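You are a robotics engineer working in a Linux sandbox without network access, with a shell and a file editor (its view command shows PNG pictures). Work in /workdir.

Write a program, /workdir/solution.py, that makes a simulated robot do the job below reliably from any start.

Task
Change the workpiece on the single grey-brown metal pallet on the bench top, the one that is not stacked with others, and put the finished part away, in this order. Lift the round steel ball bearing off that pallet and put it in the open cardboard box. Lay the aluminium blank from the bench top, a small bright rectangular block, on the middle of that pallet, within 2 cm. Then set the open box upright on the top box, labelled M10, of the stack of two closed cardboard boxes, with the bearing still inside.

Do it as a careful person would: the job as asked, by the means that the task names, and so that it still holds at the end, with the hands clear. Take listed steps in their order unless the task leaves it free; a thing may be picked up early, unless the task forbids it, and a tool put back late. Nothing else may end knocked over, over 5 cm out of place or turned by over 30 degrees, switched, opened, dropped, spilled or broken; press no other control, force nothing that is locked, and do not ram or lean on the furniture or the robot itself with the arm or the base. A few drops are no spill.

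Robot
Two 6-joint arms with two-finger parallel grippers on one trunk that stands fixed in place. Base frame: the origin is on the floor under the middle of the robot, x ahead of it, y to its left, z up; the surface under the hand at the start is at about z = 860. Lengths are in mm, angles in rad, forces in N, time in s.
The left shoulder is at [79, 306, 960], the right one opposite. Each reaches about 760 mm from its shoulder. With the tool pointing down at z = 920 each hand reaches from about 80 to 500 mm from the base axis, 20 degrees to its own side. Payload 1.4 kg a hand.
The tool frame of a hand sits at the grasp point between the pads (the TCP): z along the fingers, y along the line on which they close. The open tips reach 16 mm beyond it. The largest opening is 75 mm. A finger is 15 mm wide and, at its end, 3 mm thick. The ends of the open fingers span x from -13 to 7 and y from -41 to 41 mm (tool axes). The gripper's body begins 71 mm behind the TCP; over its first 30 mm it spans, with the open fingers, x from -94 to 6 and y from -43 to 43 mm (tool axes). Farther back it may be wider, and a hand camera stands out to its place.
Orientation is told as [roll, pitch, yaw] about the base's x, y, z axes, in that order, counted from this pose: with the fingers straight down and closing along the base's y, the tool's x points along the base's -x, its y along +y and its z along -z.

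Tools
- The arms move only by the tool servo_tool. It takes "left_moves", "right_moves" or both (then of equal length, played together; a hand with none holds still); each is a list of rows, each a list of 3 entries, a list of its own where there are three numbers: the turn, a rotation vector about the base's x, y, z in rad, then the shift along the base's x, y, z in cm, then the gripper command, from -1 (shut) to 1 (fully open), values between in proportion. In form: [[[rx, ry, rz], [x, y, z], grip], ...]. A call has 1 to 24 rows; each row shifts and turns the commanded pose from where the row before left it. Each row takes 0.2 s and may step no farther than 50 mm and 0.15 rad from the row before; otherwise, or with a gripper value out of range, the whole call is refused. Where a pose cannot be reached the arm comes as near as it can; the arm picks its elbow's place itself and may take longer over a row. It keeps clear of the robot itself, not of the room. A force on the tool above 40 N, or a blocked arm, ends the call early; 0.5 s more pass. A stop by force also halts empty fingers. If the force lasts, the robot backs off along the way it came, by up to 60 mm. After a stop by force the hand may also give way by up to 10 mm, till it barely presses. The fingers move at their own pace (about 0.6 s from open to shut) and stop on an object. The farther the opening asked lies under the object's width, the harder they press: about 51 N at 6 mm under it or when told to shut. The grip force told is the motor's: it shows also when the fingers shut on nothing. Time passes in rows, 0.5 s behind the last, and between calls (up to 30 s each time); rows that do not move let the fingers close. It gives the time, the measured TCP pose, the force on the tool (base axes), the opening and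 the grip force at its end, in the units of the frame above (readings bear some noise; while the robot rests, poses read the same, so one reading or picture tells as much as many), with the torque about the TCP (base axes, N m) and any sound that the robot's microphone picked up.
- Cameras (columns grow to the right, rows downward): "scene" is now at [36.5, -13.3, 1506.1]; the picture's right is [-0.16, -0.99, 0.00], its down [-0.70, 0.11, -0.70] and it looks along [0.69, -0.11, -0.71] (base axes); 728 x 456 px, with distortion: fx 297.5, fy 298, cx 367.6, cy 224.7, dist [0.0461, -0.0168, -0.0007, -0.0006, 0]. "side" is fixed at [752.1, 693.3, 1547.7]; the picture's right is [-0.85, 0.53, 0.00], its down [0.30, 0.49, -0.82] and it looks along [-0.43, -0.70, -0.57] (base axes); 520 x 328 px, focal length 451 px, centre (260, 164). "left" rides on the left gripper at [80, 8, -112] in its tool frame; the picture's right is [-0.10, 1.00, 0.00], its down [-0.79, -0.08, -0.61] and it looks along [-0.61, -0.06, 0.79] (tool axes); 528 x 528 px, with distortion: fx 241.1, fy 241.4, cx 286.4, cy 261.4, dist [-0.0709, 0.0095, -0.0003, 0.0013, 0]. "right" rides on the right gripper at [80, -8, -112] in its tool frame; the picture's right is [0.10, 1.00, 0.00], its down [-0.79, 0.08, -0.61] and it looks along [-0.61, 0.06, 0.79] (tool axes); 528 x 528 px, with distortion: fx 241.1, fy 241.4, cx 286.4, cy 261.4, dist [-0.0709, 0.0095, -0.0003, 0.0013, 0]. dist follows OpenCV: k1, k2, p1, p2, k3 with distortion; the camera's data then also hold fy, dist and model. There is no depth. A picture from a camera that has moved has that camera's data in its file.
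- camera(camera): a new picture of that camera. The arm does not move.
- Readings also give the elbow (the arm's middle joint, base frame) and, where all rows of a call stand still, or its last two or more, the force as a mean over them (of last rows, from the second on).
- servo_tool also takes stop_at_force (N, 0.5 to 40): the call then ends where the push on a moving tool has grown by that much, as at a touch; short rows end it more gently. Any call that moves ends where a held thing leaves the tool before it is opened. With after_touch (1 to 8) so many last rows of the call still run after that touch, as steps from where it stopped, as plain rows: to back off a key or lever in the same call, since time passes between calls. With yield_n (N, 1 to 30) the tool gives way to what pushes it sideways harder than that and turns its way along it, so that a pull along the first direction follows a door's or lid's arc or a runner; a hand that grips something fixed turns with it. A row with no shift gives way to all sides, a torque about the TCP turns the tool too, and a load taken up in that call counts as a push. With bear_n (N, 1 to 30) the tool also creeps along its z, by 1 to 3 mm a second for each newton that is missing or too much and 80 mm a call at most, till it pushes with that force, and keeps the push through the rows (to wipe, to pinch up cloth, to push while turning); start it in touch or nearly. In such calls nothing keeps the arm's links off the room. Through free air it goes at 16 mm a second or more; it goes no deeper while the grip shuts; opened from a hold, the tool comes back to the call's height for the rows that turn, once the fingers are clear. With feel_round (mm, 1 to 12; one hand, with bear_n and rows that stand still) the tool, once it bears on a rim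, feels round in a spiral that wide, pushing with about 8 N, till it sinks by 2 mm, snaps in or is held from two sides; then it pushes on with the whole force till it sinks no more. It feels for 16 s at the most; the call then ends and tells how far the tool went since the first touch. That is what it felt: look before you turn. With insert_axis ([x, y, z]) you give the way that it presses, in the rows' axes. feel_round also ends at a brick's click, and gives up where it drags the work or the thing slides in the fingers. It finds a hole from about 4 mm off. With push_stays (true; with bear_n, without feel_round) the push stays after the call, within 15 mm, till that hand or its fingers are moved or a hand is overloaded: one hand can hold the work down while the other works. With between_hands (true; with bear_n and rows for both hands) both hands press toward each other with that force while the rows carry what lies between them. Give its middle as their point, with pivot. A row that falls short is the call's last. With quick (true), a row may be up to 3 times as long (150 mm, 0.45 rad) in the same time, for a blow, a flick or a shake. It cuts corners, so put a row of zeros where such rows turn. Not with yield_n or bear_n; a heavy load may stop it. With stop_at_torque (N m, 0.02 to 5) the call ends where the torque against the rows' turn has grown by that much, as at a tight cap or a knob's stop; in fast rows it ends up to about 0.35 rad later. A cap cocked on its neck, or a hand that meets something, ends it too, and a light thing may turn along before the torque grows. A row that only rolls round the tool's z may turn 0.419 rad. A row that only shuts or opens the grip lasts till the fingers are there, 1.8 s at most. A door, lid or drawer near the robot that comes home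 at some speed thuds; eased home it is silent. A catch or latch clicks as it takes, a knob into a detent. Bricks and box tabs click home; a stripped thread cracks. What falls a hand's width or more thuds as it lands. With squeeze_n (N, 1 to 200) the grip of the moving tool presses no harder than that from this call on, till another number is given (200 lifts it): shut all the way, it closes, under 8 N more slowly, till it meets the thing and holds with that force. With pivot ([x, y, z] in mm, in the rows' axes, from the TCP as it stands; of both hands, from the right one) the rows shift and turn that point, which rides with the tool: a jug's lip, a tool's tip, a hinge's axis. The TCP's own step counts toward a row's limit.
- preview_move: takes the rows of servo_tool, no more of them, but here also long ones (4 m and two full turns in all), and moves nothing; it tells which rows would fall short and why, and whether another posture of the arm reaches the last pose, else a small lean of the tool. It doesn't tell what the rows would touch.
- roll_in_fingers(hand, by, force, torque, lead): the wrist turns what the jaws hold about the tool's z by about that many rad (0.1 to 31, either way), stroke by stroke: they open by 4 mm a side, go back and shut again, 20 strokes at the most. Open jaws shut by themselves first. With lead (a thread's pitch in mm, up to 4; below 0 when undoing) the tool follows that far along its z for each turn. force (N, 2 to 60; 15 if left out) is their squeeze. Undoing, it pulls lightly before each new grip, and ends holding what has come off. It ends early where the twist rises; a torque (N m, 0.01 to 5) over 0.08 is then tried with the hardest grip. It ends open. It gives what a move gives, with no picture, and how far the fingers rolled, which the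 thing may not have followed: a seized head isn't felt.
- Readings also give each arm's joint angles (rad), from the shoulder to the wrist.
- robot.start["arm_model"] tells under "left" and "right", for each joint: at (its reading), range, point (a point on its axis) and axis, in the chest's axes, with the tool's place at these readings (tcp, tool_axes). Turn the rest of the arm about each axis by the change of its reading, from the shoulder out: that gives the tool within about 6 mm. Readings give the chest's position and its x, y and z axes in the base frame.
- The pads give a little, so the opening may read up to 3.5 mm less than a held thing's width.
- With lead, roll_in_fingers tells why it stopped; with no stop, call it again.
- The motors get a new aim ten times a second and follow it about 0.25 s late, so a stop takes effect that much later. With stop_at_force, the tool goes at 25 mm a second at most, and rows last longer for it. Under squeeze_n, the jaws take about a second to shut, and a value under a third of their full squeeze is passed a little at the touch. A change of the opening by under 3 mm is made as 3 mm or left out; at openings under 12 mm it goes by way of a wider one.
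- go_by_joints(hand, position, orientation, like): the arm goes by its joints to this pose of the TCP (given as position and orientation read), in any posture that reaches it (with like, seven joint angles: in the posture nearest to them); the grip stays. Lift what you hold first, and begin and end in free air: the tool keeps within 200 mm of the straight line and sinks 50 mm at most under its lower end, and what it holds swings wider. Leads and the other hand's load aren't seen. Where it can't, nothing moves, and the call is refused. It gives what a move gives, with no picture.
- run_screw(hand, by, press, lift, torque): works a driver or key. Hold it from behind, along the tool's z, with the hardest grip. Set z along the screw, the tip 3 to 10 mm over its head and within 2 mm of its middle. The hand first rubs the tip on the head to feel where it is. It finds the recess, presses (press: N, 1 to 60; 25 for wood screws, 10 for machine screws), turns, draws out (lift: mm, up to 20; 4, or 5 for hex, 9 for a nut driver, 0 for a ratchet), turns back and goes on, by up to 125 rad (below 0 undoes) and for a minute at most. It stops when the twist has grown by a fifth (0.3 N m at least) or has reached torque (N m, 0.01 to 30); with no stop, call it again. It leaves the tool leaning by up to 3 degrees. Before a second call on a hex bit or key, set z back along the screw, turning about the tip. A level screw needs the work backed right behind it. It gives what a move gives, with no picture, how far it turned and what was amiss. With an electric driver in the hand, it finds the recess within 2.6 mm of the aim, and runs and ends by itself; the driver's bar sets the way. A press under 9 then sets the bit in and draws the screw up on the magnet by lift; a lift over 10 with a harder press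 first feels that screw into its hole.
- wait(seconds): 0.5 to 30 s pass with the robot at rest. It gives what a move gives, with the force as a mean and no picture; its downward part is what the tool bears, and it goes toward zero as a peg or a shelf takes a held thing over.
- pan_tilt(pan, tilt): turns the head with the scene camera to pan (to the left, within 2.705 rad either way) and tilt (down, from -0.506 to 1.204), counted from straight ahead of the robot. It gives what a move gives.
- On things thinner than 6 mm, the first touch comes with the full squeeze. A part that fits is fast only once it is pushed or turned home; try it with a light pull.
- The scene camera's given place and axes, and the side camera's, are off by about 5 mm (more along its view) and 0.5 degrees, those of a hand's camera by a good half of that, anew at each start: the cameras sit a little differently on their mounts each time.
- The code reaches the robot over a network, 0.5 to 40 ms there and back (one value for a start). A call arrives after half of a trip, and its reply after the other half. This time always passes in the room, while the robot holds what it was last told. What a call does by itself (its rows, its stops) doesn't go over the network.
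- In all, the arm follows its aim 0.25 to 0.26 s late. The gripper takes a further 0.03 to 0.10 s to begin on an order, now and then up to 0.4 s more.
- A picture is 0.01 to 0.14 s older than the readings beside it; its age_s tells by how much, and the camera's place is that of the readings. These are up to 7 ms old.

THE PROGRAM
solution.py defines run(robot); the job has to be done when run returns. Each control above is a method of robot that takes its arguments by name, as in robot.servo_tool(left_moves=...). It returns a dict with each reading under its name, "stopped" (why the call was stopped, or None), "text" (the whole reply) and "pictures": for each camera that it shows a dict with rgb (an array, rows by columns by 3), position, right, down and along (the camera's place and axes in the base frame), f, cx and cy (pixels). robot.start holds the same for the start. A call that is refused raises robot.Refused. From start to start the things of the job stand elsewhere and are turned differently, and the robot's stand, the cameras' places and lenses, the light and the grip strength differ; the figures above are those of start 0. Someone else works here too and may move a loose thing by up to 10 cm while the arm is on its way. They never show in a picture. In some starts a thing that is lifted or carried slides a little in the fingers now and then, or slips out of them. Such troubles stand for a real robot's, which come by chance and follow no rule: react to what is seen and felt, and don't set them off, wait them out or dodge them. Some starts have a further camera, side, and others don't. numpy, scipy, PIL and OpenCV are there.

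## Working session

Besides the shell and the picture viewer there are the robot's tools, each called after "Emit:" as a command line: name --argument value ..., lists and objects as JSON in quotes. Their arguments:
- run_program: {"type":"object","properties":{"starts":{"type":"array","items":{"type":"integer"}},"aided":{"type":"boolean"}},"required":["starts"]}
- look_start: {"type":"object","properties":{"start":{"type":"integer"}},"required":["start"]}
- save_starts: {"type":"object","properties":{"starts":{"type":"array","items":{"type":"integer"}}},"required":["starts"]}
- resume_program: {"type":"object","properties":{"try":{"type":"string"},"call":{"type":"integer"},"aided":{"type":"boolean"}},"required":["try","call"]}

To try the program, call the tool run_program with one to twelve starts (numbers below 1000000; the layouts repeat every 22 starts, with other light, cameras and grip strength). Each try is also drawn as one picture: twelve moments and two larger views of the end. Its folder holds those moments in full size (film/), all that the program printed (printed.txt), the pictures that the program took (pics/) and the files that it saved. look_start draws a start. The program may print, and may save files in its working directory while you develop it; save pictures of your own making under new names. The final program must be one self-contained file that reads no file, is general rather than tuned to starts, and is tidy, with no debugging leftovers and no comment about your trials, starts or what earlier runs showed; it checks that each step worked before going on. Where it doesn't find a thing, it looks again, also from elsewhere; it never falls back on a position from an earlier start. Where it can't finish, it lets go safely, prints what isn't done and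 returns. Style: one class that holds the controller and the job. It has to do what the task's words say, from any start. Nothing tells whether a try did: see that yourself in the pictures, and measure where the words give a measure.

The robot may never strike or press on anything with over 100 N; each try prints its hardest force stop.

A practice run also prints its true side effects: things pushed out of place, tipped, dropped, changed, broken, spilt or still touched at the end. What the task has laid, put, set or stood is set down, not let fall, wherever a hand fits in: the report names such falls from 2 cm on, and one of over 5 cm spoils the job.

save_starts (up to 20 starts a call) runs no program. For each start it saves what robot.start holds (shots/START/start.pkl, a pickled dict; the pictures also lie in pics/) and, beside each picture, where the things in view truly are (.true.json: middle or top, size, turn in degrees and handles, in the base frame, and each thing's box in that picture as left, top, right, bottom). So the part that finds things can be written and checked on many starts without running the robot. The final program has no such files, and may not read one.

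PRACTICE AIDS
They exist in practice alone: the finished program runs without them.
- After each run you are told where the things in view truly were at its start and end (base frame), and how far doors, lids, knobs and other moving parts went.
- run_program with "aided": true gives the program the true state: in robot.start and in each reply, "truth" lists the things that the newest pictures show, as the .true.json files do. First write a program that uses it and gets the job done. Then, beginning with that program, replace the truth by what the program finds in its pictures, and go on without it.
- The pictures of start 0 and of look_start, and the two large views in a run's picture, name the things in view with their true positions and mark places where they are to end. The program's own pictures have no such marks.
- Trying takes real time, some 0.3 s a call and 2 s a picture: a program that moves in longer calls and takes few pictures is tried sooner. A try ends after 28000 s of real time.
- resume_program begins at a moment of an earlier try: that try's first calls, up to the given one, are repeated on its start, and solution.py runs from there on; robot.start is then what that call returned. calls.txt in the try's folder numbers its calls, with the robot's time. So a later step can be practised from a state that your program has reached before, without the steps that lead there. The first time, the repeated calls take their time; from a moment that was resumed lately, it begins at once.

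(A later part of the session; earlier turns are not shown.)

```bash
cd /workdir/dev; ls -la; wc -l p*.py final.py; cat build.sh; cat fault.sh
```

```text
total 540
drwxr-xr-x 4 agent agent  4096 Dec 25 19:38 .
drwxr-xr-x 8 agent agent  4096 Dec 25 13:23 ..
-rw-r--r-- 1 agent agent 78169 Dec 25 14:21 alt1.py
drwxr-xr-x 2 agent agent  4096 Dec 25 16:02 bak1
drwxr-xr-x 2 agent agent  4096 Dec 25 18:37 bak2
-rw-r--r-- 1 agent agent  2962 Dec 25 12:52 base.py
-rwxr-xr-x 1 agent agent   289 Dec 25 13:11 build.sh
-rw-r--r-- 1 agent agent  1232 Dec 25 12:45 cal0.py
-rw-r--r-- 1 agent agent  2593 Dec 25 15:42 dev_fault.py
-rw-r--r-- 1 agent agent  4407 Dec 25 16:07 dev_tail.py
-rw-r--r-- 1 agent agent   239 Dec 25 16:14 ed.py
-rw-r--r-- 1 agent agent  2353 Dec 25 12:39 ex1.py
-rw-r--r-- 1 agent agent  1117 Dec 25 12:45 ex2.py
-rw-r--r-- 1 agent agent  1113 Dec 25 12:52 ex3.py
-rw-r--r-- 1 agent agent  1709 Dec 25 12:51 f0.py
-rwxr-xr-x 1 agent agent   405 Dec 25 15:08 fault.sh
-rw-r--r-- 1 agent agent 86419 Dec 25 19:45 final.py
-rw-r--r-- 1 agent agent  5432 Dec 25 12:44 fit0.py
-rw-r--r-- 1 agent agent  1573 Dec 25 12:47 g0.py
-rw-r--r-- 1 agent agent 76571 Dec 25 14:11 old1.py
-rw-r--r-- 1 agent agent 14437 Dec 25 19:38 p1_head.py
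-rw-r--r-- 1 agent agent 23362 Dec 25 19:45 p2_see.py
-rw-r--r-- 1 agent agent 21150 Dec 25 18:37 p3_plan.py
-rw-r--r-- 1 agent agent 14476 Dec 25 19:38 p4_look.py
-rw-r--r-- 1 agent agent 12994 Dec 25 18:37 p5_job.py
-rw-r--r-- 1 agent agent  1813 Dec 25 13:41 rp.py
-rw-r--r-- 1 agent agent  1217 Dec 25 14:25 t_all.py
-rw-r--r-- 1 agent agent   678 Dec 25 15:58 t_c2.py
-rw-r--r-- 1 agent agent   881 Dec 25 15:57 t_c28.py
-rw-r--r-- 1 agent agent  1031 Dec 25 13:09 t_chart.py
-rw-r--r-- 1 agent agent   540 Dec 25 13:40 t_e.py
-rw-r--r-- 1 agent agent   869 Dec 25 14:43 t_end.py
-rw-r--r-- 1 agent agent  1377 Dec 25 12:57 t_find.py
-rw-r--r-- 1 agent agent  1157 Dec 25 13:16 t_fric.py
-rw-r--r-- 1 agent agent  2343 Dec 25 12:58 t_hand.py
-rw-r--r-- 1 agent agent  1610 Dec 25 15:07 t_health.py
-rw-r--r-- 1 agent agent   954 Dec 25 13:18 t_hold.py
-rw-r--r-- 1 agent agent  2433 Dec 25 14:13 t_hold2.py
-rw-r--r-- 1 agent agent   391 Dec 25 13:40 t_j.py
-rw-r--r-- 1 agent agent   886 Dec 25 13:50 t_lay.py
-rw-r--r-- 1 agent agent  1213 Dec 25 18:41 t_lift.py
-rw-r--r-- 1 agent agent  1092 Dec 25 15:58 t_low.py
-rw-r--r-- 1 agent agent  1285 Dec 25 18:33 t_low2.py
-rw-r--r-- 1 agent agent   905 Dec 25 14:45 t_moved.py
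-rw-r--r-- 1 agent agent  1760 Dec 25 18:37 t_plan.py
-rw-r--r-- 1 agent agent   684 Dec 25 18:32 t_repick.py
-rw-r--r-- 1 agent agent   710 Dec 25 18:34 t_repick2.py
-rw-r--r-- 1 agent agent  1380 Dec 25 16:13 t_ring.py
-rw-r--r-- 1 agent agent   591 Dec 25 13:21 t_s.py
-rw-r--r-- 1 agent agent  1550 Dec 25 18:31 t_slip.py
-rw-r--r-- 1 agent agent   604 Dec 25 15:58 t_st.py
-rw-r--r-- 1 agent agent   859 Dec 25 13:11 t_survey.py
-rw-r--r-- 1 agent agent  1438 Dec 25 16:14 t_tip.py
-rw-r--r-- 1 agent agent  1833 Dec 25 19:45 t_tipb.py
-rw-r--r-- 1 agent agent  2384 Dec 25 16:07 t_worth.py
-rw-r--r-- 1 agent agent  1353 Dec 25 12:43 vis0.py
   349 p1_head.py
   393 p2_see.py
   346 p3_plan.py
   278 p4_look.py
   270 p5_job.py
  1636 final.py
  3272 total
#!/bin/bash
cd /workdir/dev
cat p1_head.py p2_see.py p3_plan.py p4_look.py p5_job.py > final.py
if [ "$1" = final ]; then cp final.py ../solution.py; else cat final.py dev_tail.py > ../solution.py; fi
python -c "import ast;ast.parse(open('../solution.py').read())" && wc -l ../solution.py
#!/bin/bash
# fault.sh layout=kind:rule ...
cd /workdir/dev; ./build.sh; cat dev_fault.py >> ../solution.py
python - "$@" >> ../solution.py <<'P'
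import sys; sys.path.insert(0,'/workdir'); from lib0 import truth
F={}
for a in sys.argv[1:]:
    s,f=a.split('='); c=[t for t in truth(int(s)) if t['name']=='packing box'][0]['centre']; F[(int(c[0]),int(c[1]))]=f
print('FAULTS =',F)
P
tail -1 ../solution.py
```

```bash
cd /workdir/dev; cat p1_head.py; cat p2_see.py
```

```text
"""Change the workpiece on the single pallet and put the finished part away.

The head camera finds the things; the hand cameras refine their places and, in the
same filter, the errors of the arms and of the camera mounts.  Every move is checked
against a model of the arm and the things, and every step is checked in a picture.
Lengths are in mm, angles in rad, poses are 4 x 4 matrices in the base frame.
"""
from types import SimpleNamespace

import cv2
import numpy as np
from scipy import ndimage
from scipy.spatial.transform import Rotation

DEG = np.pi / 180
BENCH = 860.0
BEARING_STEP, BLANK_STEP, BOX_STEP = "bearing into the box", "blank onto the pallet", "box onto the stack"
SIDES = {"left": 1, "right": -1}
FULL_OPENING = 75.0
FINGERS_DOWN = np.diag([-1.0, 1.0, -1.0])

# Arm: base turn, shoulder, elbow, wrist pitch, wrist yaw, roll.
UPPER_ARM, FOREARM, WRIST = 264.0, np.array([245.0, 0.0, 60.0]), 74.0
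WRIST_TO_TCP = np.array([44.0, 0.0, 166.3])
HAND_CAMERA = np.array([80.0, 0.0, -112.0])
JOINT_LOW = np.array([-2.5, -1.5, 0.55, -1.53, -1.53, -2.05])
JOINT_HIGH = np.array([2.5, 2.05, 3.0, 1.53, 1.53, 2.05])
JOINT_WEIGHT = np.array([1, 1, 0.5, 1, 1, 1])

# Cross sections of the hand in tool axes: z, x from, x to, and thickness or half width.
FINGER = [(16, -5, 5, 3), (0, -18, 5, 8), (-20, -34, 5, 15), (-42, -62, 5, 25),
          (-55, -95, 5, 37), (-71, -95, 5, 37)]
PALM = [(-71, -94, 6, 45), (-101, -94, 6, 45), (-102, -74, -14, 30), (-150, -74, -14, 30)]
# Outline of a finger as its own camera sees it: x, distance from the pad, z.
FINGER_INNER = [(0, 0, 16.4), (-16, 0, 1.4), (-27, 0, -13.6), (-40.5, 0, -33.6)]
FINGER_OUTER = [(3, 5.5, 12.4), (3, 8.5, -3.6), (3, 15.6, -23.6), (3, 24, -43.6)]

# Length, width and height of the things; their frames lie in the middle of their foot.
SIZES = {"top box": (200, 130, 70), "lower box": (200, 130, 70), "box": (200, 160, 80),
         "pallet": (215, 200, 32), "blank": (60, 40, 20), "bearing": (52, 52, 15)}
WALL = 4.0
PALLET_CHAMFER = 21.0
SEAL_RADII = (16.5, 22.3)

# Grasps: the lowest corner of a fingertip and the spot that pinches small things, in tool axes.
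TIP, PINCH = np.array([4.0, 0.0, 16.0]), np.array([-3.0, 0.0, 8.0])
TIP_GAP = {"bearing": 2.5, "blank": 4.0}
GRIP_DEPTH = 26.0
WALL_OPENING = 44.0
CARRY_GAP = 30.0
SAFE_MARGIN = 80.0


def turn(axis, angle):
    """Rotation matrices about axis 0, 1 or 2 for an angle or an array of angles."""
    angle = np.asarray(angle, float)
    i, j = (axis + 1) % 3, (axis + 2) % 3
    out = np.zeros(angle.shape + (3, 3))
    out[..., axis, axis] = 1
    out[..., i, i] = out[..., j, j] = np.cos(angle)
    out[..., j, i] = np.sin(angle)
    out[..., i, j] = -np.sin(angle)
    return out


def pose(place=(0, 0, 0), axes=np.eye(3)):
    place, axes = np.asarray(place, float), np.asarray(axes, float)
    out = np.zeros(np.broadcast_shapes(place.shape[:-1], axes.shape[:-2]) + (4, 4))
    out[..., :3, :3], out[..., :3, 3], out[..., 3, 3] = axes, place, 1
    return out


def tool_axes(heading, tilt):
    """Axes of a tool that closes level and leans by tilt from straight down toward heading."""
    return turn(2, heading) @ turn(1, -np.asarray(tilt)) @ FINGERS_DOWN


def nudged(frame, step):
    """The frame shifted by step[:3] and turned about its origin by step[3:]."""
    return pose(frame[:3, 3] + step[:3], Rotation.from_rotvec(step[3:]).as_matrix() @ frame[:3, :3])


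def difference(start, end):
    """The step that nudges start to end."""
    spin = Rotation.from_matrix(end[:3, :3] @ start[:3, :3].T).as_rotvec()
    return np.r_[end[:3, 3] - start[:3, 3], spin]


def near(first, second, shift, spin):
    step = difference(first, second)
    return np.linalg.norm(step[:3]) < shift and np.linalg.norm(step[3:]) < spin


def raised(frame, height):
    return pose(np.multiply.outer(height, (0, 0, 1))) @ frame


def backed_off(tool, up, back=0.0, lean=0.0):
    """Tool poses lifted by up, drawn back against their heading and leaning further by lean."""
    ahead = np.cross(tool[..., :3, 1], (0, 0, 1))
    place = tool[..., :3, 3] + np.multiply.outer(up, (0, 0, 1)) - np.asarray(back)[..., None] * ahead
    return pose(place, tool[..., :3, :3] @ turn(1, -np.asarray(lean)))


def tilt_of(frame):
    """The angle between a frame's z and the vertical, up or down."""
    return np.arccos(np.minimum(np.abs(frame[..., 2, 2]), 1))


def yaw_of(frame):
    return np.arctan2(frame[..., 1, 0], frame[..., 0, 0])


def levelled(frame):
    return pose(frame[:3, 3], turn(2, yaw_of(frame)))


def outward(frame, points):
    """Points given in the frame, in the base frame."""
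    return np.asarray(points, float) @ np.swapaxes(frame[..., :3, :3], -1, -2) + frame[..., None, :3, 3]


def inward(frame, points):
    """Points given in the base frame, in the frame."""
    return (np.asarray(points, float) - frame[..., None, :3, 3]) @ frame[..., :3, :3]


def unit(vectors):
    return vectors / np.maximum(np.linalg.norm(vectors, axis=-1, keepdims=True), 1e-9)


def arm_base(hand):
    return np.array([60.0, 300.0 * SIDES[hand], 960.0])


def forward(hand, joints):
    """Elbow frame, wrist pitch joint, wrist frame and tool pose at these joint angles."""
    swing, shoulder, elbow, pitch, yaw, roll = np.moveaxis(joints, -1, 0)
    plane = turn(2, swing)
    at_elbow = arm_base(hand) + plane @ [20, 0, 0] + plane @ turn(1, shoulder) @ [0, 0, UPPER_ARM]
    forearm = plane @ turn(1, shoulder + elbow - np.pi / 2)
    at_pitch = at_elbow + forearm @ FOREARM
    link = plane @ turn(1, shoulder + elbow + pitch - np.pi)
    at_wrist = at_pitch + link @ [0, 0, -WRIST]
    axes = link @ turn(0, yaw) @ turn(2, roll) @ FINGERS_DOWN
    return pose(at_elbow, forearm), at_pitch, pose(at_wrist, link), pose(at_wrist + axes @ WRIST_TO_TCP, axes)


def inverse(hand, tool):
    """Joint angles for tool poses; out of reach, the elbow angle falls under its range."""
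    x, y, z = np.moveaxis(tool[..., :3, 3] - tool[..., :3, :3] @ WRIST_TO_TCP - arm_base(hand), -1, 0)
    swing = np.arctan2(y, x)
    rest = turn(2, -swing) @ tool[..., :3, :3] @ FINGERS_DOWN
    lean = np.arctan2(rest[..., 0, 2], rest[..., 2, 2])
    out, up = np.hypot(x, y) - 20 + WRIST * np.sin(lean), z + WRIST * np.cos(lean)
    lower = np.linalg.norm(FOREARM)
    cosine = (out ** 2 + up ** 2 - UPPER_ARM ** 2 - lower ** 2) / (2 * UPPER_ARM * lower)
    bend = np.arccos(np.clip(cosine, -1, 1))
    shoulder = np.arctan2(out, up) - np.arctan2(lower * np.sin(bend), UPPER_ARM + lower * np.cos(bend))
    elbow = bend + np.arctan2(FOREARM[2], FOREARM[0])
    return np.stack([swing, shoulder, elbow, np.pi + lean - shoulder - elbow,
                     np.arcsin(np.clip(-rest[..., 1, 2], -1, 1)),
                     np.arctan2(rest[..., 1, 0], rest[..., 1, 1])], -1)


def rectangle(length, width):
    return np.array([(1, 1), (-1, 1), (-1, -1), (1, -1)]) * (length / 2, width / 2)


def circle(radius, count=24):
    angles = np.arange(count) * 2 * np.pi / count
    return radius * np.c_[np.cos(angles), np.sin(angles)]


def outline(name):
    """Corners of a thing as seen from above, counter-clockwise."""
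    length, width, _ = SIZES[name]
    if name == "bearing":
        return circle(length / 2)
    if name == "pallet":
        cut = 2 * PALLET_CHAMFER
        corners = np.r_[rectangle(length - cut, width), rectangle(length, width - cut)]
        return corners[np.argsort(np.arctan2(corners[:, 1], corners[:, 0]))]
    return rectangle(length, width)


def at_height(corners, z):
    return np.c_[corners, np.full(len(corners), float(z))]


def upper_face(name, axes):
    """Corners of the face of a thing that looks up when it is turned to these axes."""
    size, axis = np.array(SIZES[name]), np.abs(axes[2]).argmax()
    if name != "blank":
        return at_height(outline(name), size[2])
    corners = np.insert(rectangle(*np.delete(size, axis)), axis, np.sign(axes[2, axis]) * size[axis] / 2, 1)
    return corners + (0, 0, size[2] / 2)


def loop(points):
    return list(zip(points, np.roll(points, -1, 0)))


def ring(corners, z):
    return loop(at_height(corners, z))


def posts(corners, low, high):
    return list(zip(at_height(corners, low), at_height(corners, high)))


def edge_samples(lines, spacing, dark_side=None):
    """Rows of point, piece of edge and, where known, the direction to the edge's dark side."""
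    rows = []
    for start, end in np.array(lines, float):
        count = max(1, round(np.linalg.norm(end - start) / spacing))
        for share in (np.arange(count) + 0.5) / count:
            point = start + share * (end - start)
            rows.append([point, (end - start) / count, dark_side(point) if dark_side else np.zeros(3)])
    return np.array(rows)


def model_edges(name):
    length, width, height = SIZES[name]
    corners = outline(name)
    if name == "bearing":
        inner, outer = (ring(circle(radius), 0) + ring(circle(radius), height) for radius in SEAL_RADII)
        return np.r_[edge_samples(inner, 9, lambda p: unit(p * (1, 1, 0))),
                     edge_samples(outer, 9, lambda p: unit(p * (-1, -1, 0)))]
    lines = ring(corners, height)
    if name != "pallet":
        lines += ring(corners, 0) + posts(corners, 0, height)
    if name == "box":
        inside = rectangle(length - 2 * WALL, width - 2 * WALL)
        lines += ring(inside, height) + ring(inside, WALL) + posts(inside, WALL, height)
    return edge_samples(lines, 3 if name == "blank" else 7)


def finger_edges(opening):
    rows = []
    for side in (-1, 1):
        for line, inside in ((FINGER_INNER, (0, side, 0)), (FINGER_OUTER, (0, -side, 0))):
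            points = (np.array(line, float) + (0, opening / 2, 0)) * (1, side, 1)
            rows.append(edge_samples(list(zip(points, points[1:])), 2.5, lambda _, way=inside: way))
    return np.concatenate(rows)


def model_blocks(name):
    """The thing as blocks: rows of middle and half size."""
    x, y, z = np.array(SIZES[name]) / 2
    w = WALL / 2
    if name == "box":
        return np.array([[(0, 0, w), (x, y, w)]] + [[(s * (x - w), 0, z), (w, y, z)] for s in (-1, 1)]
                        + [[(0, s * (y - w), z), (x, w, z)] for s in (-1, 1)])
    if name == "pallet":
        return np.array([[(0, 0, z), (x - PALLET_CHAMFER, y, z)], [(0, 0, z), (x, y - PALLET_CHAMFER, z)]])
    return np.array([[(0, 0, z), (x, y, z)]])


def hand_sections(opening):
    """The two fingers and the palm, each as a stack of four-cornered cross sections."""
    def section(z, x0, x1, y0, y1):
        return [(x0, y0, z), (x1, y0, z), (x1, y1, z), (x0, y1, z)]
    fingers = [[section(z, x0, x1, side * opening / 2, side * (opening / 2 + thick))
                for z, x0, x1, thick in FINGER] for side in (-1, 1)]
    palm = [section(z, x0, x1, -half, half) for z, x0, x1, half in PALM]
    return [np.array(part, float) for part in fingers + [palm]]


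def hand_points(opening):
    """Points all over the fingers and the palm, in tool axes."""
    points = []
    for part in hand_sections(opening):
        for near, far in zip(part, part[1:]):
            for share in np.linspace(0, 1, int(np.abs(far - near).max() / 16) + 1, endpoint=False):
                corners = near + share * (far - near)
                points += [corners, edge_samples(loop(corners), 22)[:, 0]]
    return np.concatenate(points)


def body_points(name):
    """Points on the foot and top outlines of a thing."""
    corners = outline(name)
    lines = ring(corners, 0) + ring(corners, SIZES[name][2])
    return np.r_[np.array(lines)[:, 0], edge_samples(lines, 16)[:, 0]]


def foot_of(name, frame):
    """The height of a thing's lowest point."""
    return outward(frame, BODIES[name])[:, 2].min()


def distance_to(name, frame, points):
    """Distance of points from a thing; negative inside it."""
    local = (points - frame[:3, 3]) @ frame[:3, :3]
    nearest = np.inf
    for middle, half in BLOCKS[name]:
        beyond = np.abs(local - middle) - half
        nearest = np.minimum(nearest, np.linalg.norm(np.maximum(beyond, 0), axis=-1) + np.minimum(beyond.max(-1), 0))
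    return nearest


def line(start, end, count):
    """Poses on the straight way from start to end, both included."""
    step = difference(start, end)
    share = np.linspace(0, 1, count)[:, None]
    return pose(start[:3, 3] + share * step[:3], Rotation.from_rotvec(share * step[3:]).as_matrix() @ start[:3, :3])


def combinations(*choices):
    return [grid.ravel() for grid in np.meshgrid(*choices, indexing="ij")]


EDGES = {name: model_edges(name) for name in SIZES}
BLOCKS = {name: model_blocks(name) for name in SIZES}
BODIES = {name: body_points(name) for name in SIZES}

# The filter's state, six numbers to a slot, and how well each is known at first.
SLOTS = ["scene mount"] + [f"{hand} {part}" for hand in SIDES for part in ("joints", "drift", "mount")] + list(SIZES)
SLOT = {name: slice(6 * i, 6 * i + 6) for i, name in enumerate(SLOTS)}
FIRST_SPREAD = {"scene mount": (5, 5, 8, 0.6 * DEG, 0.6 * DEG, 0.6 * DEG),
                "joints": np.array([0.7, 0.7, 1.0, 2.5, 2.5, 2.0]) * DEG,
                "drift": (5, 5, 7, 0.4 * DEG, 0.4 * DEG, 0.4 * DEG),
                "mount": (3, 3, 4, 0.35 * DEG, 0.35 * DEG, 0.35 * DEG)}

DRIFT = (2, 2, 2, 0.4 * DEG, 0.4 * DEG, 0.4 * DEG)
RESTLESS = (1.5, 1.5, 0, 0, 0, 0.7 * DEG)
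CREEP = (1.5, 1, 1.5, 0.8 * DEG, 1 * DEG, 0.8 * DEG)
SLIDE = (7, 1.5, 7, 2.5 * DEG, 5 * DEG, 2.5 * DEG)

# Finding: the middle and size of the searched area, and how well a thing has to suit a picture.
WORK_AREA = (600, 0), (720, 1240)
FARTHEST = 810.0
GOOD_FIT, CLEAR_GAIN = 0.55, 4.0
LEAST_WORTH = {"top box": 1.6, "box": 1.6, "pallet": 1.42, "blank": 1.58, "bearing": 1.45}
HEAD_VIEWS = [(0.0, 0.9), (-0.35, 0.75), (0.35, 0.75)]

# A part that has fallen may lean or stand on edge.
TIPPED = 20 * DEG
TIPPED_AXES = {
    "bearing": [turn(2, way * DEG) @ turn(1, tilt * DEG) for way in range(0, 360, 15) for tilt in (42, 58, 74, 90)],
    "blank": [turn(axis, tilt * DEG) for axis in (0, 1) for tilt in (34, 52, 70, 90)]}

# Moving: mm to a row, and where the hands wait and look out.
ROUNDS = 20
SLOW, STEADY, BRISK = 12.0, 22.0, 40.0
PARKS = {hand: pose((210, 490 * side, 1080), tool_axes(50 * DEG * side, 20 * DEG)) for hand, side in SIDES.items()}
LOOKOUTS = {"left": pose((330, 200, 1130), tool_axes(-25 * DEG, 35 * DEG)),
            "right": pose((330, -200, 1100), tool_axes(25 * DEG, 30 * DEG))}

class Setback(Exception):
    """A step did not go as planned."""


class PalletChange:
    """The controller and the job."""

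    def __init__(self, robot):
        self.robot = robot
        self.readings = dict(robot.start)
        self.random = np.random.default_rng(0)
        self.things = {}
        self.held = {hand: None for hand in SIDES}
        self.opening = {hand: FULL_OPENING for hand in SIDES}
        self.way_out = {hand: [] for hand in SIDES}
        self.gauged, self.fallen = set(), set()
        self.shifts = 0
        self.view = self.chart = None
< truncated lines 369-510 >
...[40, 40, 40, 40, 45, 60] + [55, 42, 36, 34, 34, 48] + [34, 38, 48] + [8] * 5 + [17]
        return np.concatenate([linkage + self.errors[hand + " drift"][:3], camera], -2), np.array(radii, float)

    # ------------------------------------------------------------------ fitting models to a picture

    @staticmethod
    def hidden(points, eye, frames):
        """Which points lie behind a thing as seen from the camera."""
        behind = np.zeros(len(points), bool)
        for name, frame in frames.items():
            local = inward(frame, points)
            way = inward(frame, eye[None, :3, 3]) - local
            way[np.abs(way) < 1e-6] = 1e-6
            for middle, half in BLOCKS.get(name, ()):
                a, b = (middle - half + 0.3 - local) / way, (middle + half - 0.3 - local) / way
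                behind |= np.maximum(np.minimum(a, b).max(1), 0) < np.minimum(np.maximum(a, b).min(1), 1)
        return behind

    def visible_edges(self, view, eye, frames, names):
        """The edge samples of these models that the camera can see, with their owners' numbers."""
        samples, owners = [], []
        for number, name in enumerate(names):
            rows = finger_edges(self.readings[view.camera + "_gripper_width"]) if name == "fingers" else EDGES[name]
            rows = rows @ frames[name][:3, :3].T
            rows[:, 0] += frames[name][:3, 3]
            local = inward(eye, rows[:, 0])
            pixels = self.project(view, eye, rows[:, 0])
            shown = (local[:, 2] > 20) & (np.hypot(local[:, 0], local[:, 1]) < 1.6 * local[:, 2])
            shown &= np.all((pixels > 4) & (pixels < np.array(view.covered.shape[::-1]) - 5), 1)
            if name != "fingers":
                shown[shown] = ~view.covered[pixels[shown, 1].astype(int), pixels[shown, 0].astype(int)]
            shown[shown] = ~self.hidden(rows[shown, 0], eye, frames)
            samples.append(rows[shown])
            owners.append(np.full(shown.sum(), number))
        return np.concatenate(samples), np.concatenate(owners)

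    def match_edges(self, view, eye, samples, reach):
        """Search across each edge sample, up to reach pixels, for the edge in the picture."""
        points = samples[:, 0]
        pixels = self.project(view, eye, points)
        piece = (self.project(view, eye, points + 0.01 * samples[:, 1]) - pixels) * 100
        along = unit(piece)
        across = along[:, ::-1] * (-1, 1)
        darker = np.sign(((self.project(view, eye, points + 0.01 * samples[:, 2]) - pixels) * across).sum(1))
        offsets = np.arange(-reach - 1, reach + 1.1, 0.5)
        profile = 0
        for aside in (-1.5, 0, 1.5):
            grid = ((pixels + aside * along)[:, None] + offsets[:, None] * across[:, None]).astype(np.float32)
            profile = profile + cv2.remap(view.tones, grid, None, cv2.INTER_LINEAR, borderMode=cv2.BORDER_REPLICATE) / 3
        slope, offsets = profile[:, 2:] - profile[:, :-2], offsets[1:-1]
        strength = np.where(darker[:, None] == 0, np.linalg.norm(slope, axis=2), -darker[:, None] * slope[..., 0])
        before, here, after = strength[:, :-2], strength[:, 1:-1], strength[:, 2:]
        faint = max(0.015, 1.6 * view.grain)
        clarity = np.where((here >= before) & (here >= after) & (here > faint), here / (np.abs(here) + 3 * faint), 0)
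        best = np.arange(len(points)), (clarity * np.exp(-0.5 * (offsets[1:-1] / reach) ** 2)).argmax(1)
        curve = np.minimum(before[best] - 2 * here[best] + after[best], -1e-6)
        miss = offsets[1:-1][best[1]] + np.clip(0.25 * (before[best] - after[best]) / curve, -0.25, 0.25)
        pull = np.stack([((self.project(view, eye, points + step) - pixels) * across).sum(1) / 0.01
                         for step in 0.01 * np.eye(3)], 1)
        return SimpleNamespace(miss=miss, clarity=clarity[best], pull=pull, length=np.linalg.norm(piece, axis=1),
                               spot=pixels + miss[:, None] * across, along=along, across=across)

    @staticmethod
    def own_length(match):
        """The length of picture edge that falls to each sample; samples on the same stretch share it."""
        along, across = (np.abs(way @ match.spot.T - (way * match.spot).sum(1)[:, None])
                         for way in (match.along, match.across))
        same = (across < 1.5) & (np.abs(match.along @ match.along.T) > 0.9)
        overlap = np.clip(np.add.outer(match.length, match.length) / 2 - along, 0, np.minimum.outer(*[match.length] * 2))
        return match.length ** 2 / np.maximum((same * overlap).sum(1), match.length + 1e-6)

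    def refine(self, view, names, frames, certainty, steps, reach):
        """Move the camera and the named models from these steps on till their edges fit."""
        for reach in [r for r in (24, 16, 10, 6, 4, 3, 3) if r <= max(reach, 4)] + [0]:
            moved = {**self.things, **{name: nudged(frame, step)
                                       for name, frame, step in zip(names, frames[1:], steps.reshape(-1, 6)[1:])}}
            eye = nudged(frames[0], steps[:6])
            samples, owners = self.visible_edges(view, eye, moved, names)
            if len(samples) < 8:
                return None
            match = self.match_edges(view, eye, samples, reach or 3)
            tolerance = 0.6 + 0.3 * np.linalg.norm(match.pull, axis=1)
            if not reach:
                break
            effect = np.zeros((len(samples), len(steps)))
            effect[:, :6] = -np.c_[match.pull, np.cross(samples[:, 0] - eye[:3, 3], match.pull)]
            for number, name in enumerate(names):
                own = owners == number
                lever = samples[own, 0] - moved[name][:3, 3]
                effect[own, 6 * number + 6:6 * number + 12] = np.c_[match.pull[own], np.cross(lever, match.pull[own])]
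            scale = np.maximum(tolerance, reach / 5)
            change = np.zeros(len(steps))
            for _ in range(6):
                weight = match.clarity * np.minimum(match.length / 8, 1) / (scale ** 2 + (match.miss - effect @ change) ** 2)
                information = effect.T @ (effect * weight[:, None]) + certainty
                change = np.linalg.solve(information, effect.T @ (weight * match.miss) - certainty @ steps)
            steps = steps + change
        fits = (match.clarity > 0) * np.exp(-0.5 * (match.miss / (1.3 * tolerance)) ** 2)
        length = np.bincount(owners, match.length, len(names))
        share = np.bincount(owners, match.length * fits, len(names)) / np.maximum(length, 1)
        support = np.minimum(self.own_length(match) / 8, 4) * (fits * (0.5 + match.clarity) - 0.4)
        merit = support.sum() - 0.5 * steps @ certainty @ steps
        return SimpleNamespace(steps=steps, information=information, merit=merit,
                               share=dict(zip(names, share)), length=dict(zip(names, length)))

    def fit(self, view, names):
        """The best fit of the named things to a picture, given what is known so far."""
        def own_frames(errors):
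            tool = [self.true_pose(view.camera, errors=errors)] if view.camera in SIDES else []
            return [self.camera_pose(view, errors)] + tool

        frames = own_frames(self.errors)
        link = np.r_[self.sensitivity(own_frames, view.camera), np.zeros((6 * len(names), len(self.covariance)))]
        for name in names:
            link[6 * len(frames):6 * len(frames) + 6, SLOT[name]] = np.eye(6)
            frames.append(self.things[name])
        names = ["fingers"] * (view.camera in SIDES) + list(names)
        prior = link @ self.covariance @ link.T
        prior += np.diag(np.tile([0.3 ** 2] * 3 + [(0.03 * DEG) ** 2] * 3, len(frames)))
        certainty = np.linalg.inv(prior)

        guesses = self.random.standard_normal((24, len(prior))) @ np.linalg.cholesky(prior).T
        guesses[0] = 0
        doubt = self.pixel_doubt(view, names, frames, guesses)
        tries = [self.refine(view, names, frames, certainty, guess, (2 + number % 2) * doubt)
                 for number, guess in enumerate(guesses[:int(np.clip(1.5 * doubt, 3, 24))])]
        tries.append(self.refine(view, names, frames, certainty, guesses[0], 4))
        best = max((found for found in tries if found), key=lambda found: found.merit, default=None)
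        if best:
            best.gain, best.prior = self.covariance @ link.T @ certainty, prior
        return best

    def pixel_doubt(self, view, names, frames, guesses):
        """By how many pixels the least certain model in view may be off."""
        samples, owners = self.visible_edges(view, frames[0], {**self.things, **dict(zip(names, frames[1:]))}, names)
        doubt = 2.0
        for number in set(owners):
            frame = frames[number + 1]
            local = inward(frame, samples[owners == number, 0])
            pixels = [self.project(view, nudged(frames[0], guess[0]), outward(nudged(frame, guess[number + 1]), local))
                      for guess in guesses.reshape(len(guesses), -1, 6)]
            doubt = max(doubt, np.median(np.linalg.norm(np.std(pixels, 0), axis=1)))
        return doubt

    def accept(self, found):
        """Take a fit into the state."""
        change = found.gain @ found.steps
        self.covariance -= found.gain @ (found.prior - np.linalg.inv(found.information)) @ found.gain.T
        self.covariance = (self.covariance + self.covariance.T) / 2
        for name in self.errors:
            self.errors[name] = self.errors[name] + change[SLOT[name]]
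        for name in self.things:
            self.things[name] = nudged(self.things[name], change[SLOT[name]])

    # ------------------------------------------------------------------ finding things from the head

    def top_view(self, view, height, region, scale):
        """A region of the picture as seen from straight above on the plane at this height."""
        x, y = (centre + np.arange(-span / 2, span / 2, scale) for centre, span in zip(*region))
        points = np.stack([*np.meshgrid(x, y, indexing="ij"), np.full((len(x), len(y)), float(height))], -1)
        grid = self.project(view, self.camera_pose(view), points).astype(np.float32)
        tones = cv2.remap(view.tones, grid, None, cv2.INTER_LINEAR, borderMode=cv2.BORDER_REPLICATE)
        shown = cv2.remap((~view.covered).astype(np.uint8), grid, None, cv2.INTER_NEAREST) > 0
        return SimpleNamespace(points=points, light=tones[..., 0], warmth=tones[..., 1], shown=shown, scale=scale)

    def bench_tone(self, view):
        """Lightness and warmth of the bare bench top."""
        top = self.top_view(view, BENCH, ((600, 0), (360, 700)), 5)
        shown = top.shown | (top.shown.sum() < 50)
        light, warmth = top.light[shown], top.warmth[shown]
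        cool = (warmth <= np.percentile(warmth, 60)) & (light >= np.percentile(light, 30))
        return np.median(light[cool]), np.median(warmth[cool])

    def candidates(self, view, name, rest, region, others):
        """The likeliest poses of a thing that is as high and as tipped as the pose rest, with their scores."""
        corners = outward(rest, upper_face(name, rest[:3, :3]))
        face = corners.mean(0)
        top = self.top_view(view, face[2], region, {"blank": 1.5, "bearing": 2.0}.get(name, 3.0))
        top.shown &= ~self.hidden(top.points.reshape(-1, 3), self.camera_pose(view), others).reshape(top.shown.shape)
        if name == "bearing":
            angles, scores = np.zeros(1), [self.ring_score(view, top, rest[:3, :3])]
        else:
            light, warmth = self.bench_tone(view)
            light, warmth = top.light - light, top.warmth - warmth
            colour = {"pallet": np.minimum(warmth - 0.1, 0.7 - warmth) / 0.08,
                      "blank": np.minimum(light / 0.15, (0.3 - warmth) / 0.1)}.get(name, (warmth - 0.6) / 0.1)
            colour = (np.clip(colour, -1, 1) * top.shown * (tilt_of(rest) < TIPPED)).astype(np.float32)
            angles = np.linspace(0, np.pi if np.ptp(corners[:, 2]) < 1 else 2 * np.pi, 45, endpoint=False)
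            sight = top.points.mean((0, 1)) - self.camera_pose(view)[:3, 3]
            flatten = np.c_[np.eye(2), -sight[:2] / sight[2]]
            scores = self.outline_scores(top, corners - face, flatten @ turn(2, angles), colour)
        score, angle = np.max(scores, 0), angles[np.argmax(scores, 0)]
        found = []
        for _ in range(4):
            cell = np.unravel_index(score.argmax(), score.shape)
            found.append((score[cell], pose(top.points[cell] - face, turn(2, angle[cell])) @ rest))
            cv2.circle(score, (int(cell[1]), int(cell[0])), int(20 / top.scale), -9, -1)
        return found

    @staticmethod
    def outline_scores(top, corners, mappings, colour):
        """For each mapping of a face into a top view, how well its outline and colour suit each place there."""
        gx, gy = (np.dstack([cv2.Sobel(tone, cv2.CV_32F, dx, 1 - dx) for tone in (top.light, top.warmth)]) / 8
                  for dx in (0, 1))
        power = (gx ** 2 + gy ** 2).sum(2) + (0.012 * top.scale) ** 2
        lines = [cv2.GaussianBlur(part.sum(2) / power * top.shown, (0, 0), 1.0) for part in (gx ** 2 - gy ** 2, 2 * gx * gy)]
        rim = edge_samples(loop(corners), top.scale / 2)
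        reach = int(np.abs(mappings @ corners.T).max() / top.scale) + 6
        scores = []
        for mapping in mappings:
            points, pieces = rim[:, 0] @ mapping.T, rim[:, 1] @ mapping.T
            cells = np.round(points / top.scale).astype(int) + reach
            double = 2 * np.arctan2(pieces[:, 1], pieces[:, 0]) + np.pi
            kernels = np.zeros((3, 2 * reach + 1, 2 * reach + 1), np.float32)
            np.add.at(kernels[0], tuple(cells.T), np.cos(double) / len(cells))
            np.add.at(kernels[1], tuple(cells.T), np.sin(double) / len(cells))
            cv2.fillConvexPoly(kernels[2], cv2.convexHull(cells[:, ::-1].astype(np.int32)), 1)
            around = cv2.dilate(kernels[2], np.ones((9, 9), np.uint8)) - kernels[2]
            kernels[2] = 0.3 * kernels[2] / kernels[2].sum() - 0.15 * around / around.sum()
            scores.append(sum(cv2.filter2D(image, -1, kernel) for image, kernel in zip(lines + [colour], kernels)))
        return scores

    def ring_score(self, view, top, axes):
        """How much each place of a top view looks like the middle of the bearing's dark seal, turned to these axes."""
        eye = self.camera_pose(view)
        facing = top.shown & (unit(eye[:3, 3] - top.points) @ axes[:, 2] > 0.25)
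        score, middles = np.zeros(facing.shape), top.points[facing]
        for way in at_height(circle(1.0, 12), 0) @ axes.T:
            inner, seal, outer = (
                ndimage.map_coordinates(view.tones[..., 0].T, self.project(view, eye, middles + radius * way).T, order=1)
                for radius in (SEAL_RADII[0] - 2, np.mean(SEAL_RADII), SEAL_RADII[1] + 2))
            score[facing] += np.clip([inner - seal, outer - seal], -0.12, 0.12).mean(0) / 0.12 / 12
        return score
```

```bash
cd /workdir/dev; sed -n 335,349p p1_head.py; sed -n 1,145p p2_see.py
```

```text
LEAST_WORTH = {"top box": 1.6, "box": 1.6, "pallet": 1.42, "blank": 1.58, "bearing": 1.45}
HEAD_VIEWS = [(0.0, 0.9), (-0.35, 0.75), (0.35, 0.75)]

# A part that has fallen may lean or stand on edge.
TIPPED = 20 * DEG
TIPPED_AXES = {
    "bearing": [turn(2, way * DEG) @ turn(1, tilt * DEG) for way in range(0, 360, 15) for tilt in (42, 58, 74, 90)],
    "blank": [turn(axis, tilt * DEG) for axis in (0, 1) for tilt in (34, 52, 70, 90)]}

# Moving: mm to a row, and where the hands wait and look out.
ROUNDS = 20
SLOW, STEADY, BRISK = 12.0, 22.0, 40.0
PARKS = {hand: pose((210, 490 * side, 1080), tool_axes(50 * DEG * side, 20 * DEG)) for hand, side in SIDES.items()}
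LOOKOUTS = {"left": pose((330, 200, 1130), tool_axes(-25 * DEG, 35 * DEG)),
            "right": pose((330, -200, 1100), tool_axes(25 * DEG, 30 * DEG))}

class Setback(Exception):
    """A step did not go as planned."""


class PalletChange:
    """The controller and the job."""

    def __init__(self, robot):
        self.robot = robot
        self.readings = dict(robot.start)
        self.random = np.random.default_rng(0)
        self.things = {}
        self.held = {hand: None for hand in SIDES}
        self.opening = {hand: FULL_OPENING for hand in SIDES}
        self.way_out = {hand: [] for hand in SIDES}
        self.gauged, self.fallen = set(), set()
        self.shifts = 0
        self.view = self.chart = None
        self.errors = {name: np.zeros(6) for name in SLOTS if name not in SIZES}
        self.covariance = np.eye(6 * len(SLOTS))
        for name in self.errors:
            self.forget(name, FIRST_SPREAD.get(name, FIRST_SPREAD[name.split()[1]]))

    # ------------------------------------------------------------------ what is known

    def forget(self, name, spread):
        """Cut a slot of the state loose from the others and give it this uncertainty."""
        slot = SLOT[name]
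        self.covariance[slot, :] = self.covariance[:, slot] = 0
        self.covariance[slot, slot] = np.diag(np.square(spread))

    def loosen(self, name, spread):
        self.covariance[SLOT[name], SLOT[name]] += np.diag(np.square(spread))

    def suppose(self, name, frame, shift=12.0, spin=6 * DEG):
        """Take a thing to rest at about this pose; level, unless it is clearly tipped."""
        if tilt_of(frame) > TIPPED:
            self.things[name] = frame
            self.forget(name, (shift, shift, 2.5, spin, spin, spin))
        else:
            self.things[name] = levelled(frame)
            self.forget(name, (shift, shift, 0.4, 0.1 * DEG, 0.1 * DEG, 0.1 * DEG if name == "bearing" else spin))

    def read_pose(self, hand):
        axes = Rotation.from_euler("xyz", self.readings[hand + "_orientation"]).as_matrix()
        return pose(self.readings[hand + "_position"], axes @ FINGERS_DOWN)

    def true_pose(self, hand, read=None, errors=None):
        """Where the tool really is when its pose reads so."""
        read = self.read_pose(hand) if read is None else read
        errors = errors or self.errors
        joints = inverse(hand, read)
        bend = difference(forward(hand, joints)[3], forward(hand, joints + errors[hand + " joints"])[3])
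        return nudged(read, bend + errors[hand + " drift"])

    def reading_for(self, hand, target):
        """What the tool's pose has to read for the tool to be at target."""
        read = target
        for _ in range(4):
            read = nudged(read, difference(self.true_pose(hand, read), target))
        return read

    def joints_for(self, hand, tools):
        """The angles at which the joints really stand when the tool is at these poses."""
        drift = self.errors[hand + " drift"]
        back = Rotation.from_rotvec(-drift[3:]).as_matrix()
        return inverse(hand, pose(tools[..., :3, 3] - drift[:3], back @ tools[..., :3, :3]))

    def sensitivity(self, frames_of, camera):
        """How the poses frames_of(errors) change with the errors of the head or of an arm."""
        frames = frames_of(self.errors)
        link = np.zeros((6 * len(frames), len(self.covariance)))
        for part in self.errors:
            if part.split()[0] == camera:
                for k, step in enumerate(1e-4 * np.eye(6)):
                    changed = frames_of({**self.errors, part: self.errors[part] + step})
                    link[:, SLOT[part].start + k] = np.concatenate(list(map(difference, frames, changed))) / 1e-4
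        return link

    def carry_along(self, hand):
        """A held thing goes with the hand and is about as uncertain as it."""
        held = self.held[hand]
        self.things[held.name] = self.true_pose(hand) @ held.grip
        link = np.eye(len(self.covariance))
        link[SLOT[held.name]] = self.sensitivity(lambda errors: [self.true_pose(hand, errors=errors) @ held.grip], hand)
        self.covariance = link @ self.covariance @ link.T
        self.slacken(hand, CREEP)

    def slacken(self, hand, spread):
        """Allow for the held thing to have moved between the pads by about this much, in tool axes."""
        held, tool = self.held[hand], self.true_pose(hand)
        slides = np.array([difference(tool @ held.grip, tool @ nudged(np.eye(4), step) @ held.grip)
                           for step in np.diag(spread)])
        self.covariance[SLOT[held.name], SLOT[held.name]] += slides.T @ slides

    # ------------------------------------------------------------------ pictures

    def take_view(self, camera):
        picture = self.robot.camera(camera=camera)["pictures"][camera]
        light = np.log(cv2.GaussianBlur(picture["rgb"].astype(np.float32), (0, 0), 0.8) + 20)
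        tones = np.dstack([light.mean(2), 1.5 * (light[..., 0] - light[..., 2])])
        axes = Rotation.from_matrix(np.array([picture["right"], picture["down"], picture["along"]]).T)
        view = SimpleNamespace(
            camera=camera, rgb=picture["rgb"], tones=tones,
            grain=float(np.median(np.linalg.norm(np.diff(tones, axis=1), axis=2))),
            given=pose(picture["position"], axes.as_matrix()),
            focal=np.array([picture["f"], picture.get("fy", picture["f"])]),
            centre=np.array([picture["cx"], picture["cy"]]),
            distortion=np.array(picture.get("dist", np.zeros(5)), float))
        view.covered = self.robot_mask(view)
        return view

    def camera_pose(self, view, errors=None):
        errors = errors or self.errors
        if view.camera not in SIDES:
            return view.given @ nudged(np.eye(4), errors["scene mount"])
        mount = np.linalg.inv(self.read_pose(view.camera)) @ view.given
        return self.true_pose(view.camera, errors=errors) @ mount @ nudged(np.eye(4), errors[view.camera + " mount"])

    @staticmethod
    def project(view, eye, points):
        """Pixels of base-frame points for a camera at the pose eye."""
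        local = (points - eye[:3, 3]) @ eye[:3, :3]
        depth = np.maximum(local[..., 2], 1e-3)
        x, y = local[..., 0] / depth, local[..., 1] / depth
        k1, k2, p1, p2, k3 = view.distortion
        r2 = np.minimum(x * x + y * y, 3.0)
        gain = 1 + r2 * (k1 + r2 * (k2 + r2 * k3))
        bent = np.stack([x * gain + 2 * p1 * x * y + p2 * (r2 + 2 * x * x),
                         y * gain + 2 * p2 * x * y + p1 * (r2 + 2 * y * y)], -1)
        return np.clip(bent * view.focal + view.centre, -5000, 5000)

    def robot_mask(self, view):
        """The pixels that the robot's own hands and arms cover."""
        mask = np.zeros(view.rgb.shape[:2], np.uint8)
        eye = self.camera_pose(view)
        for hand in SIDES:
            tool = self.true_pose(hand)
            for part in hand_sections(self.readings[hand + "_gripper_width"]):
                for near, far in zip(part, part[1:]):
                    corners = outward(tool, np.r_[near, far])
                    corners = corners[inward(eye, corners)[:, 2] > 15]
                    if len(corners) > 2:
                        pixels = self.project(view, eye, corners).astype(np.int32)
```

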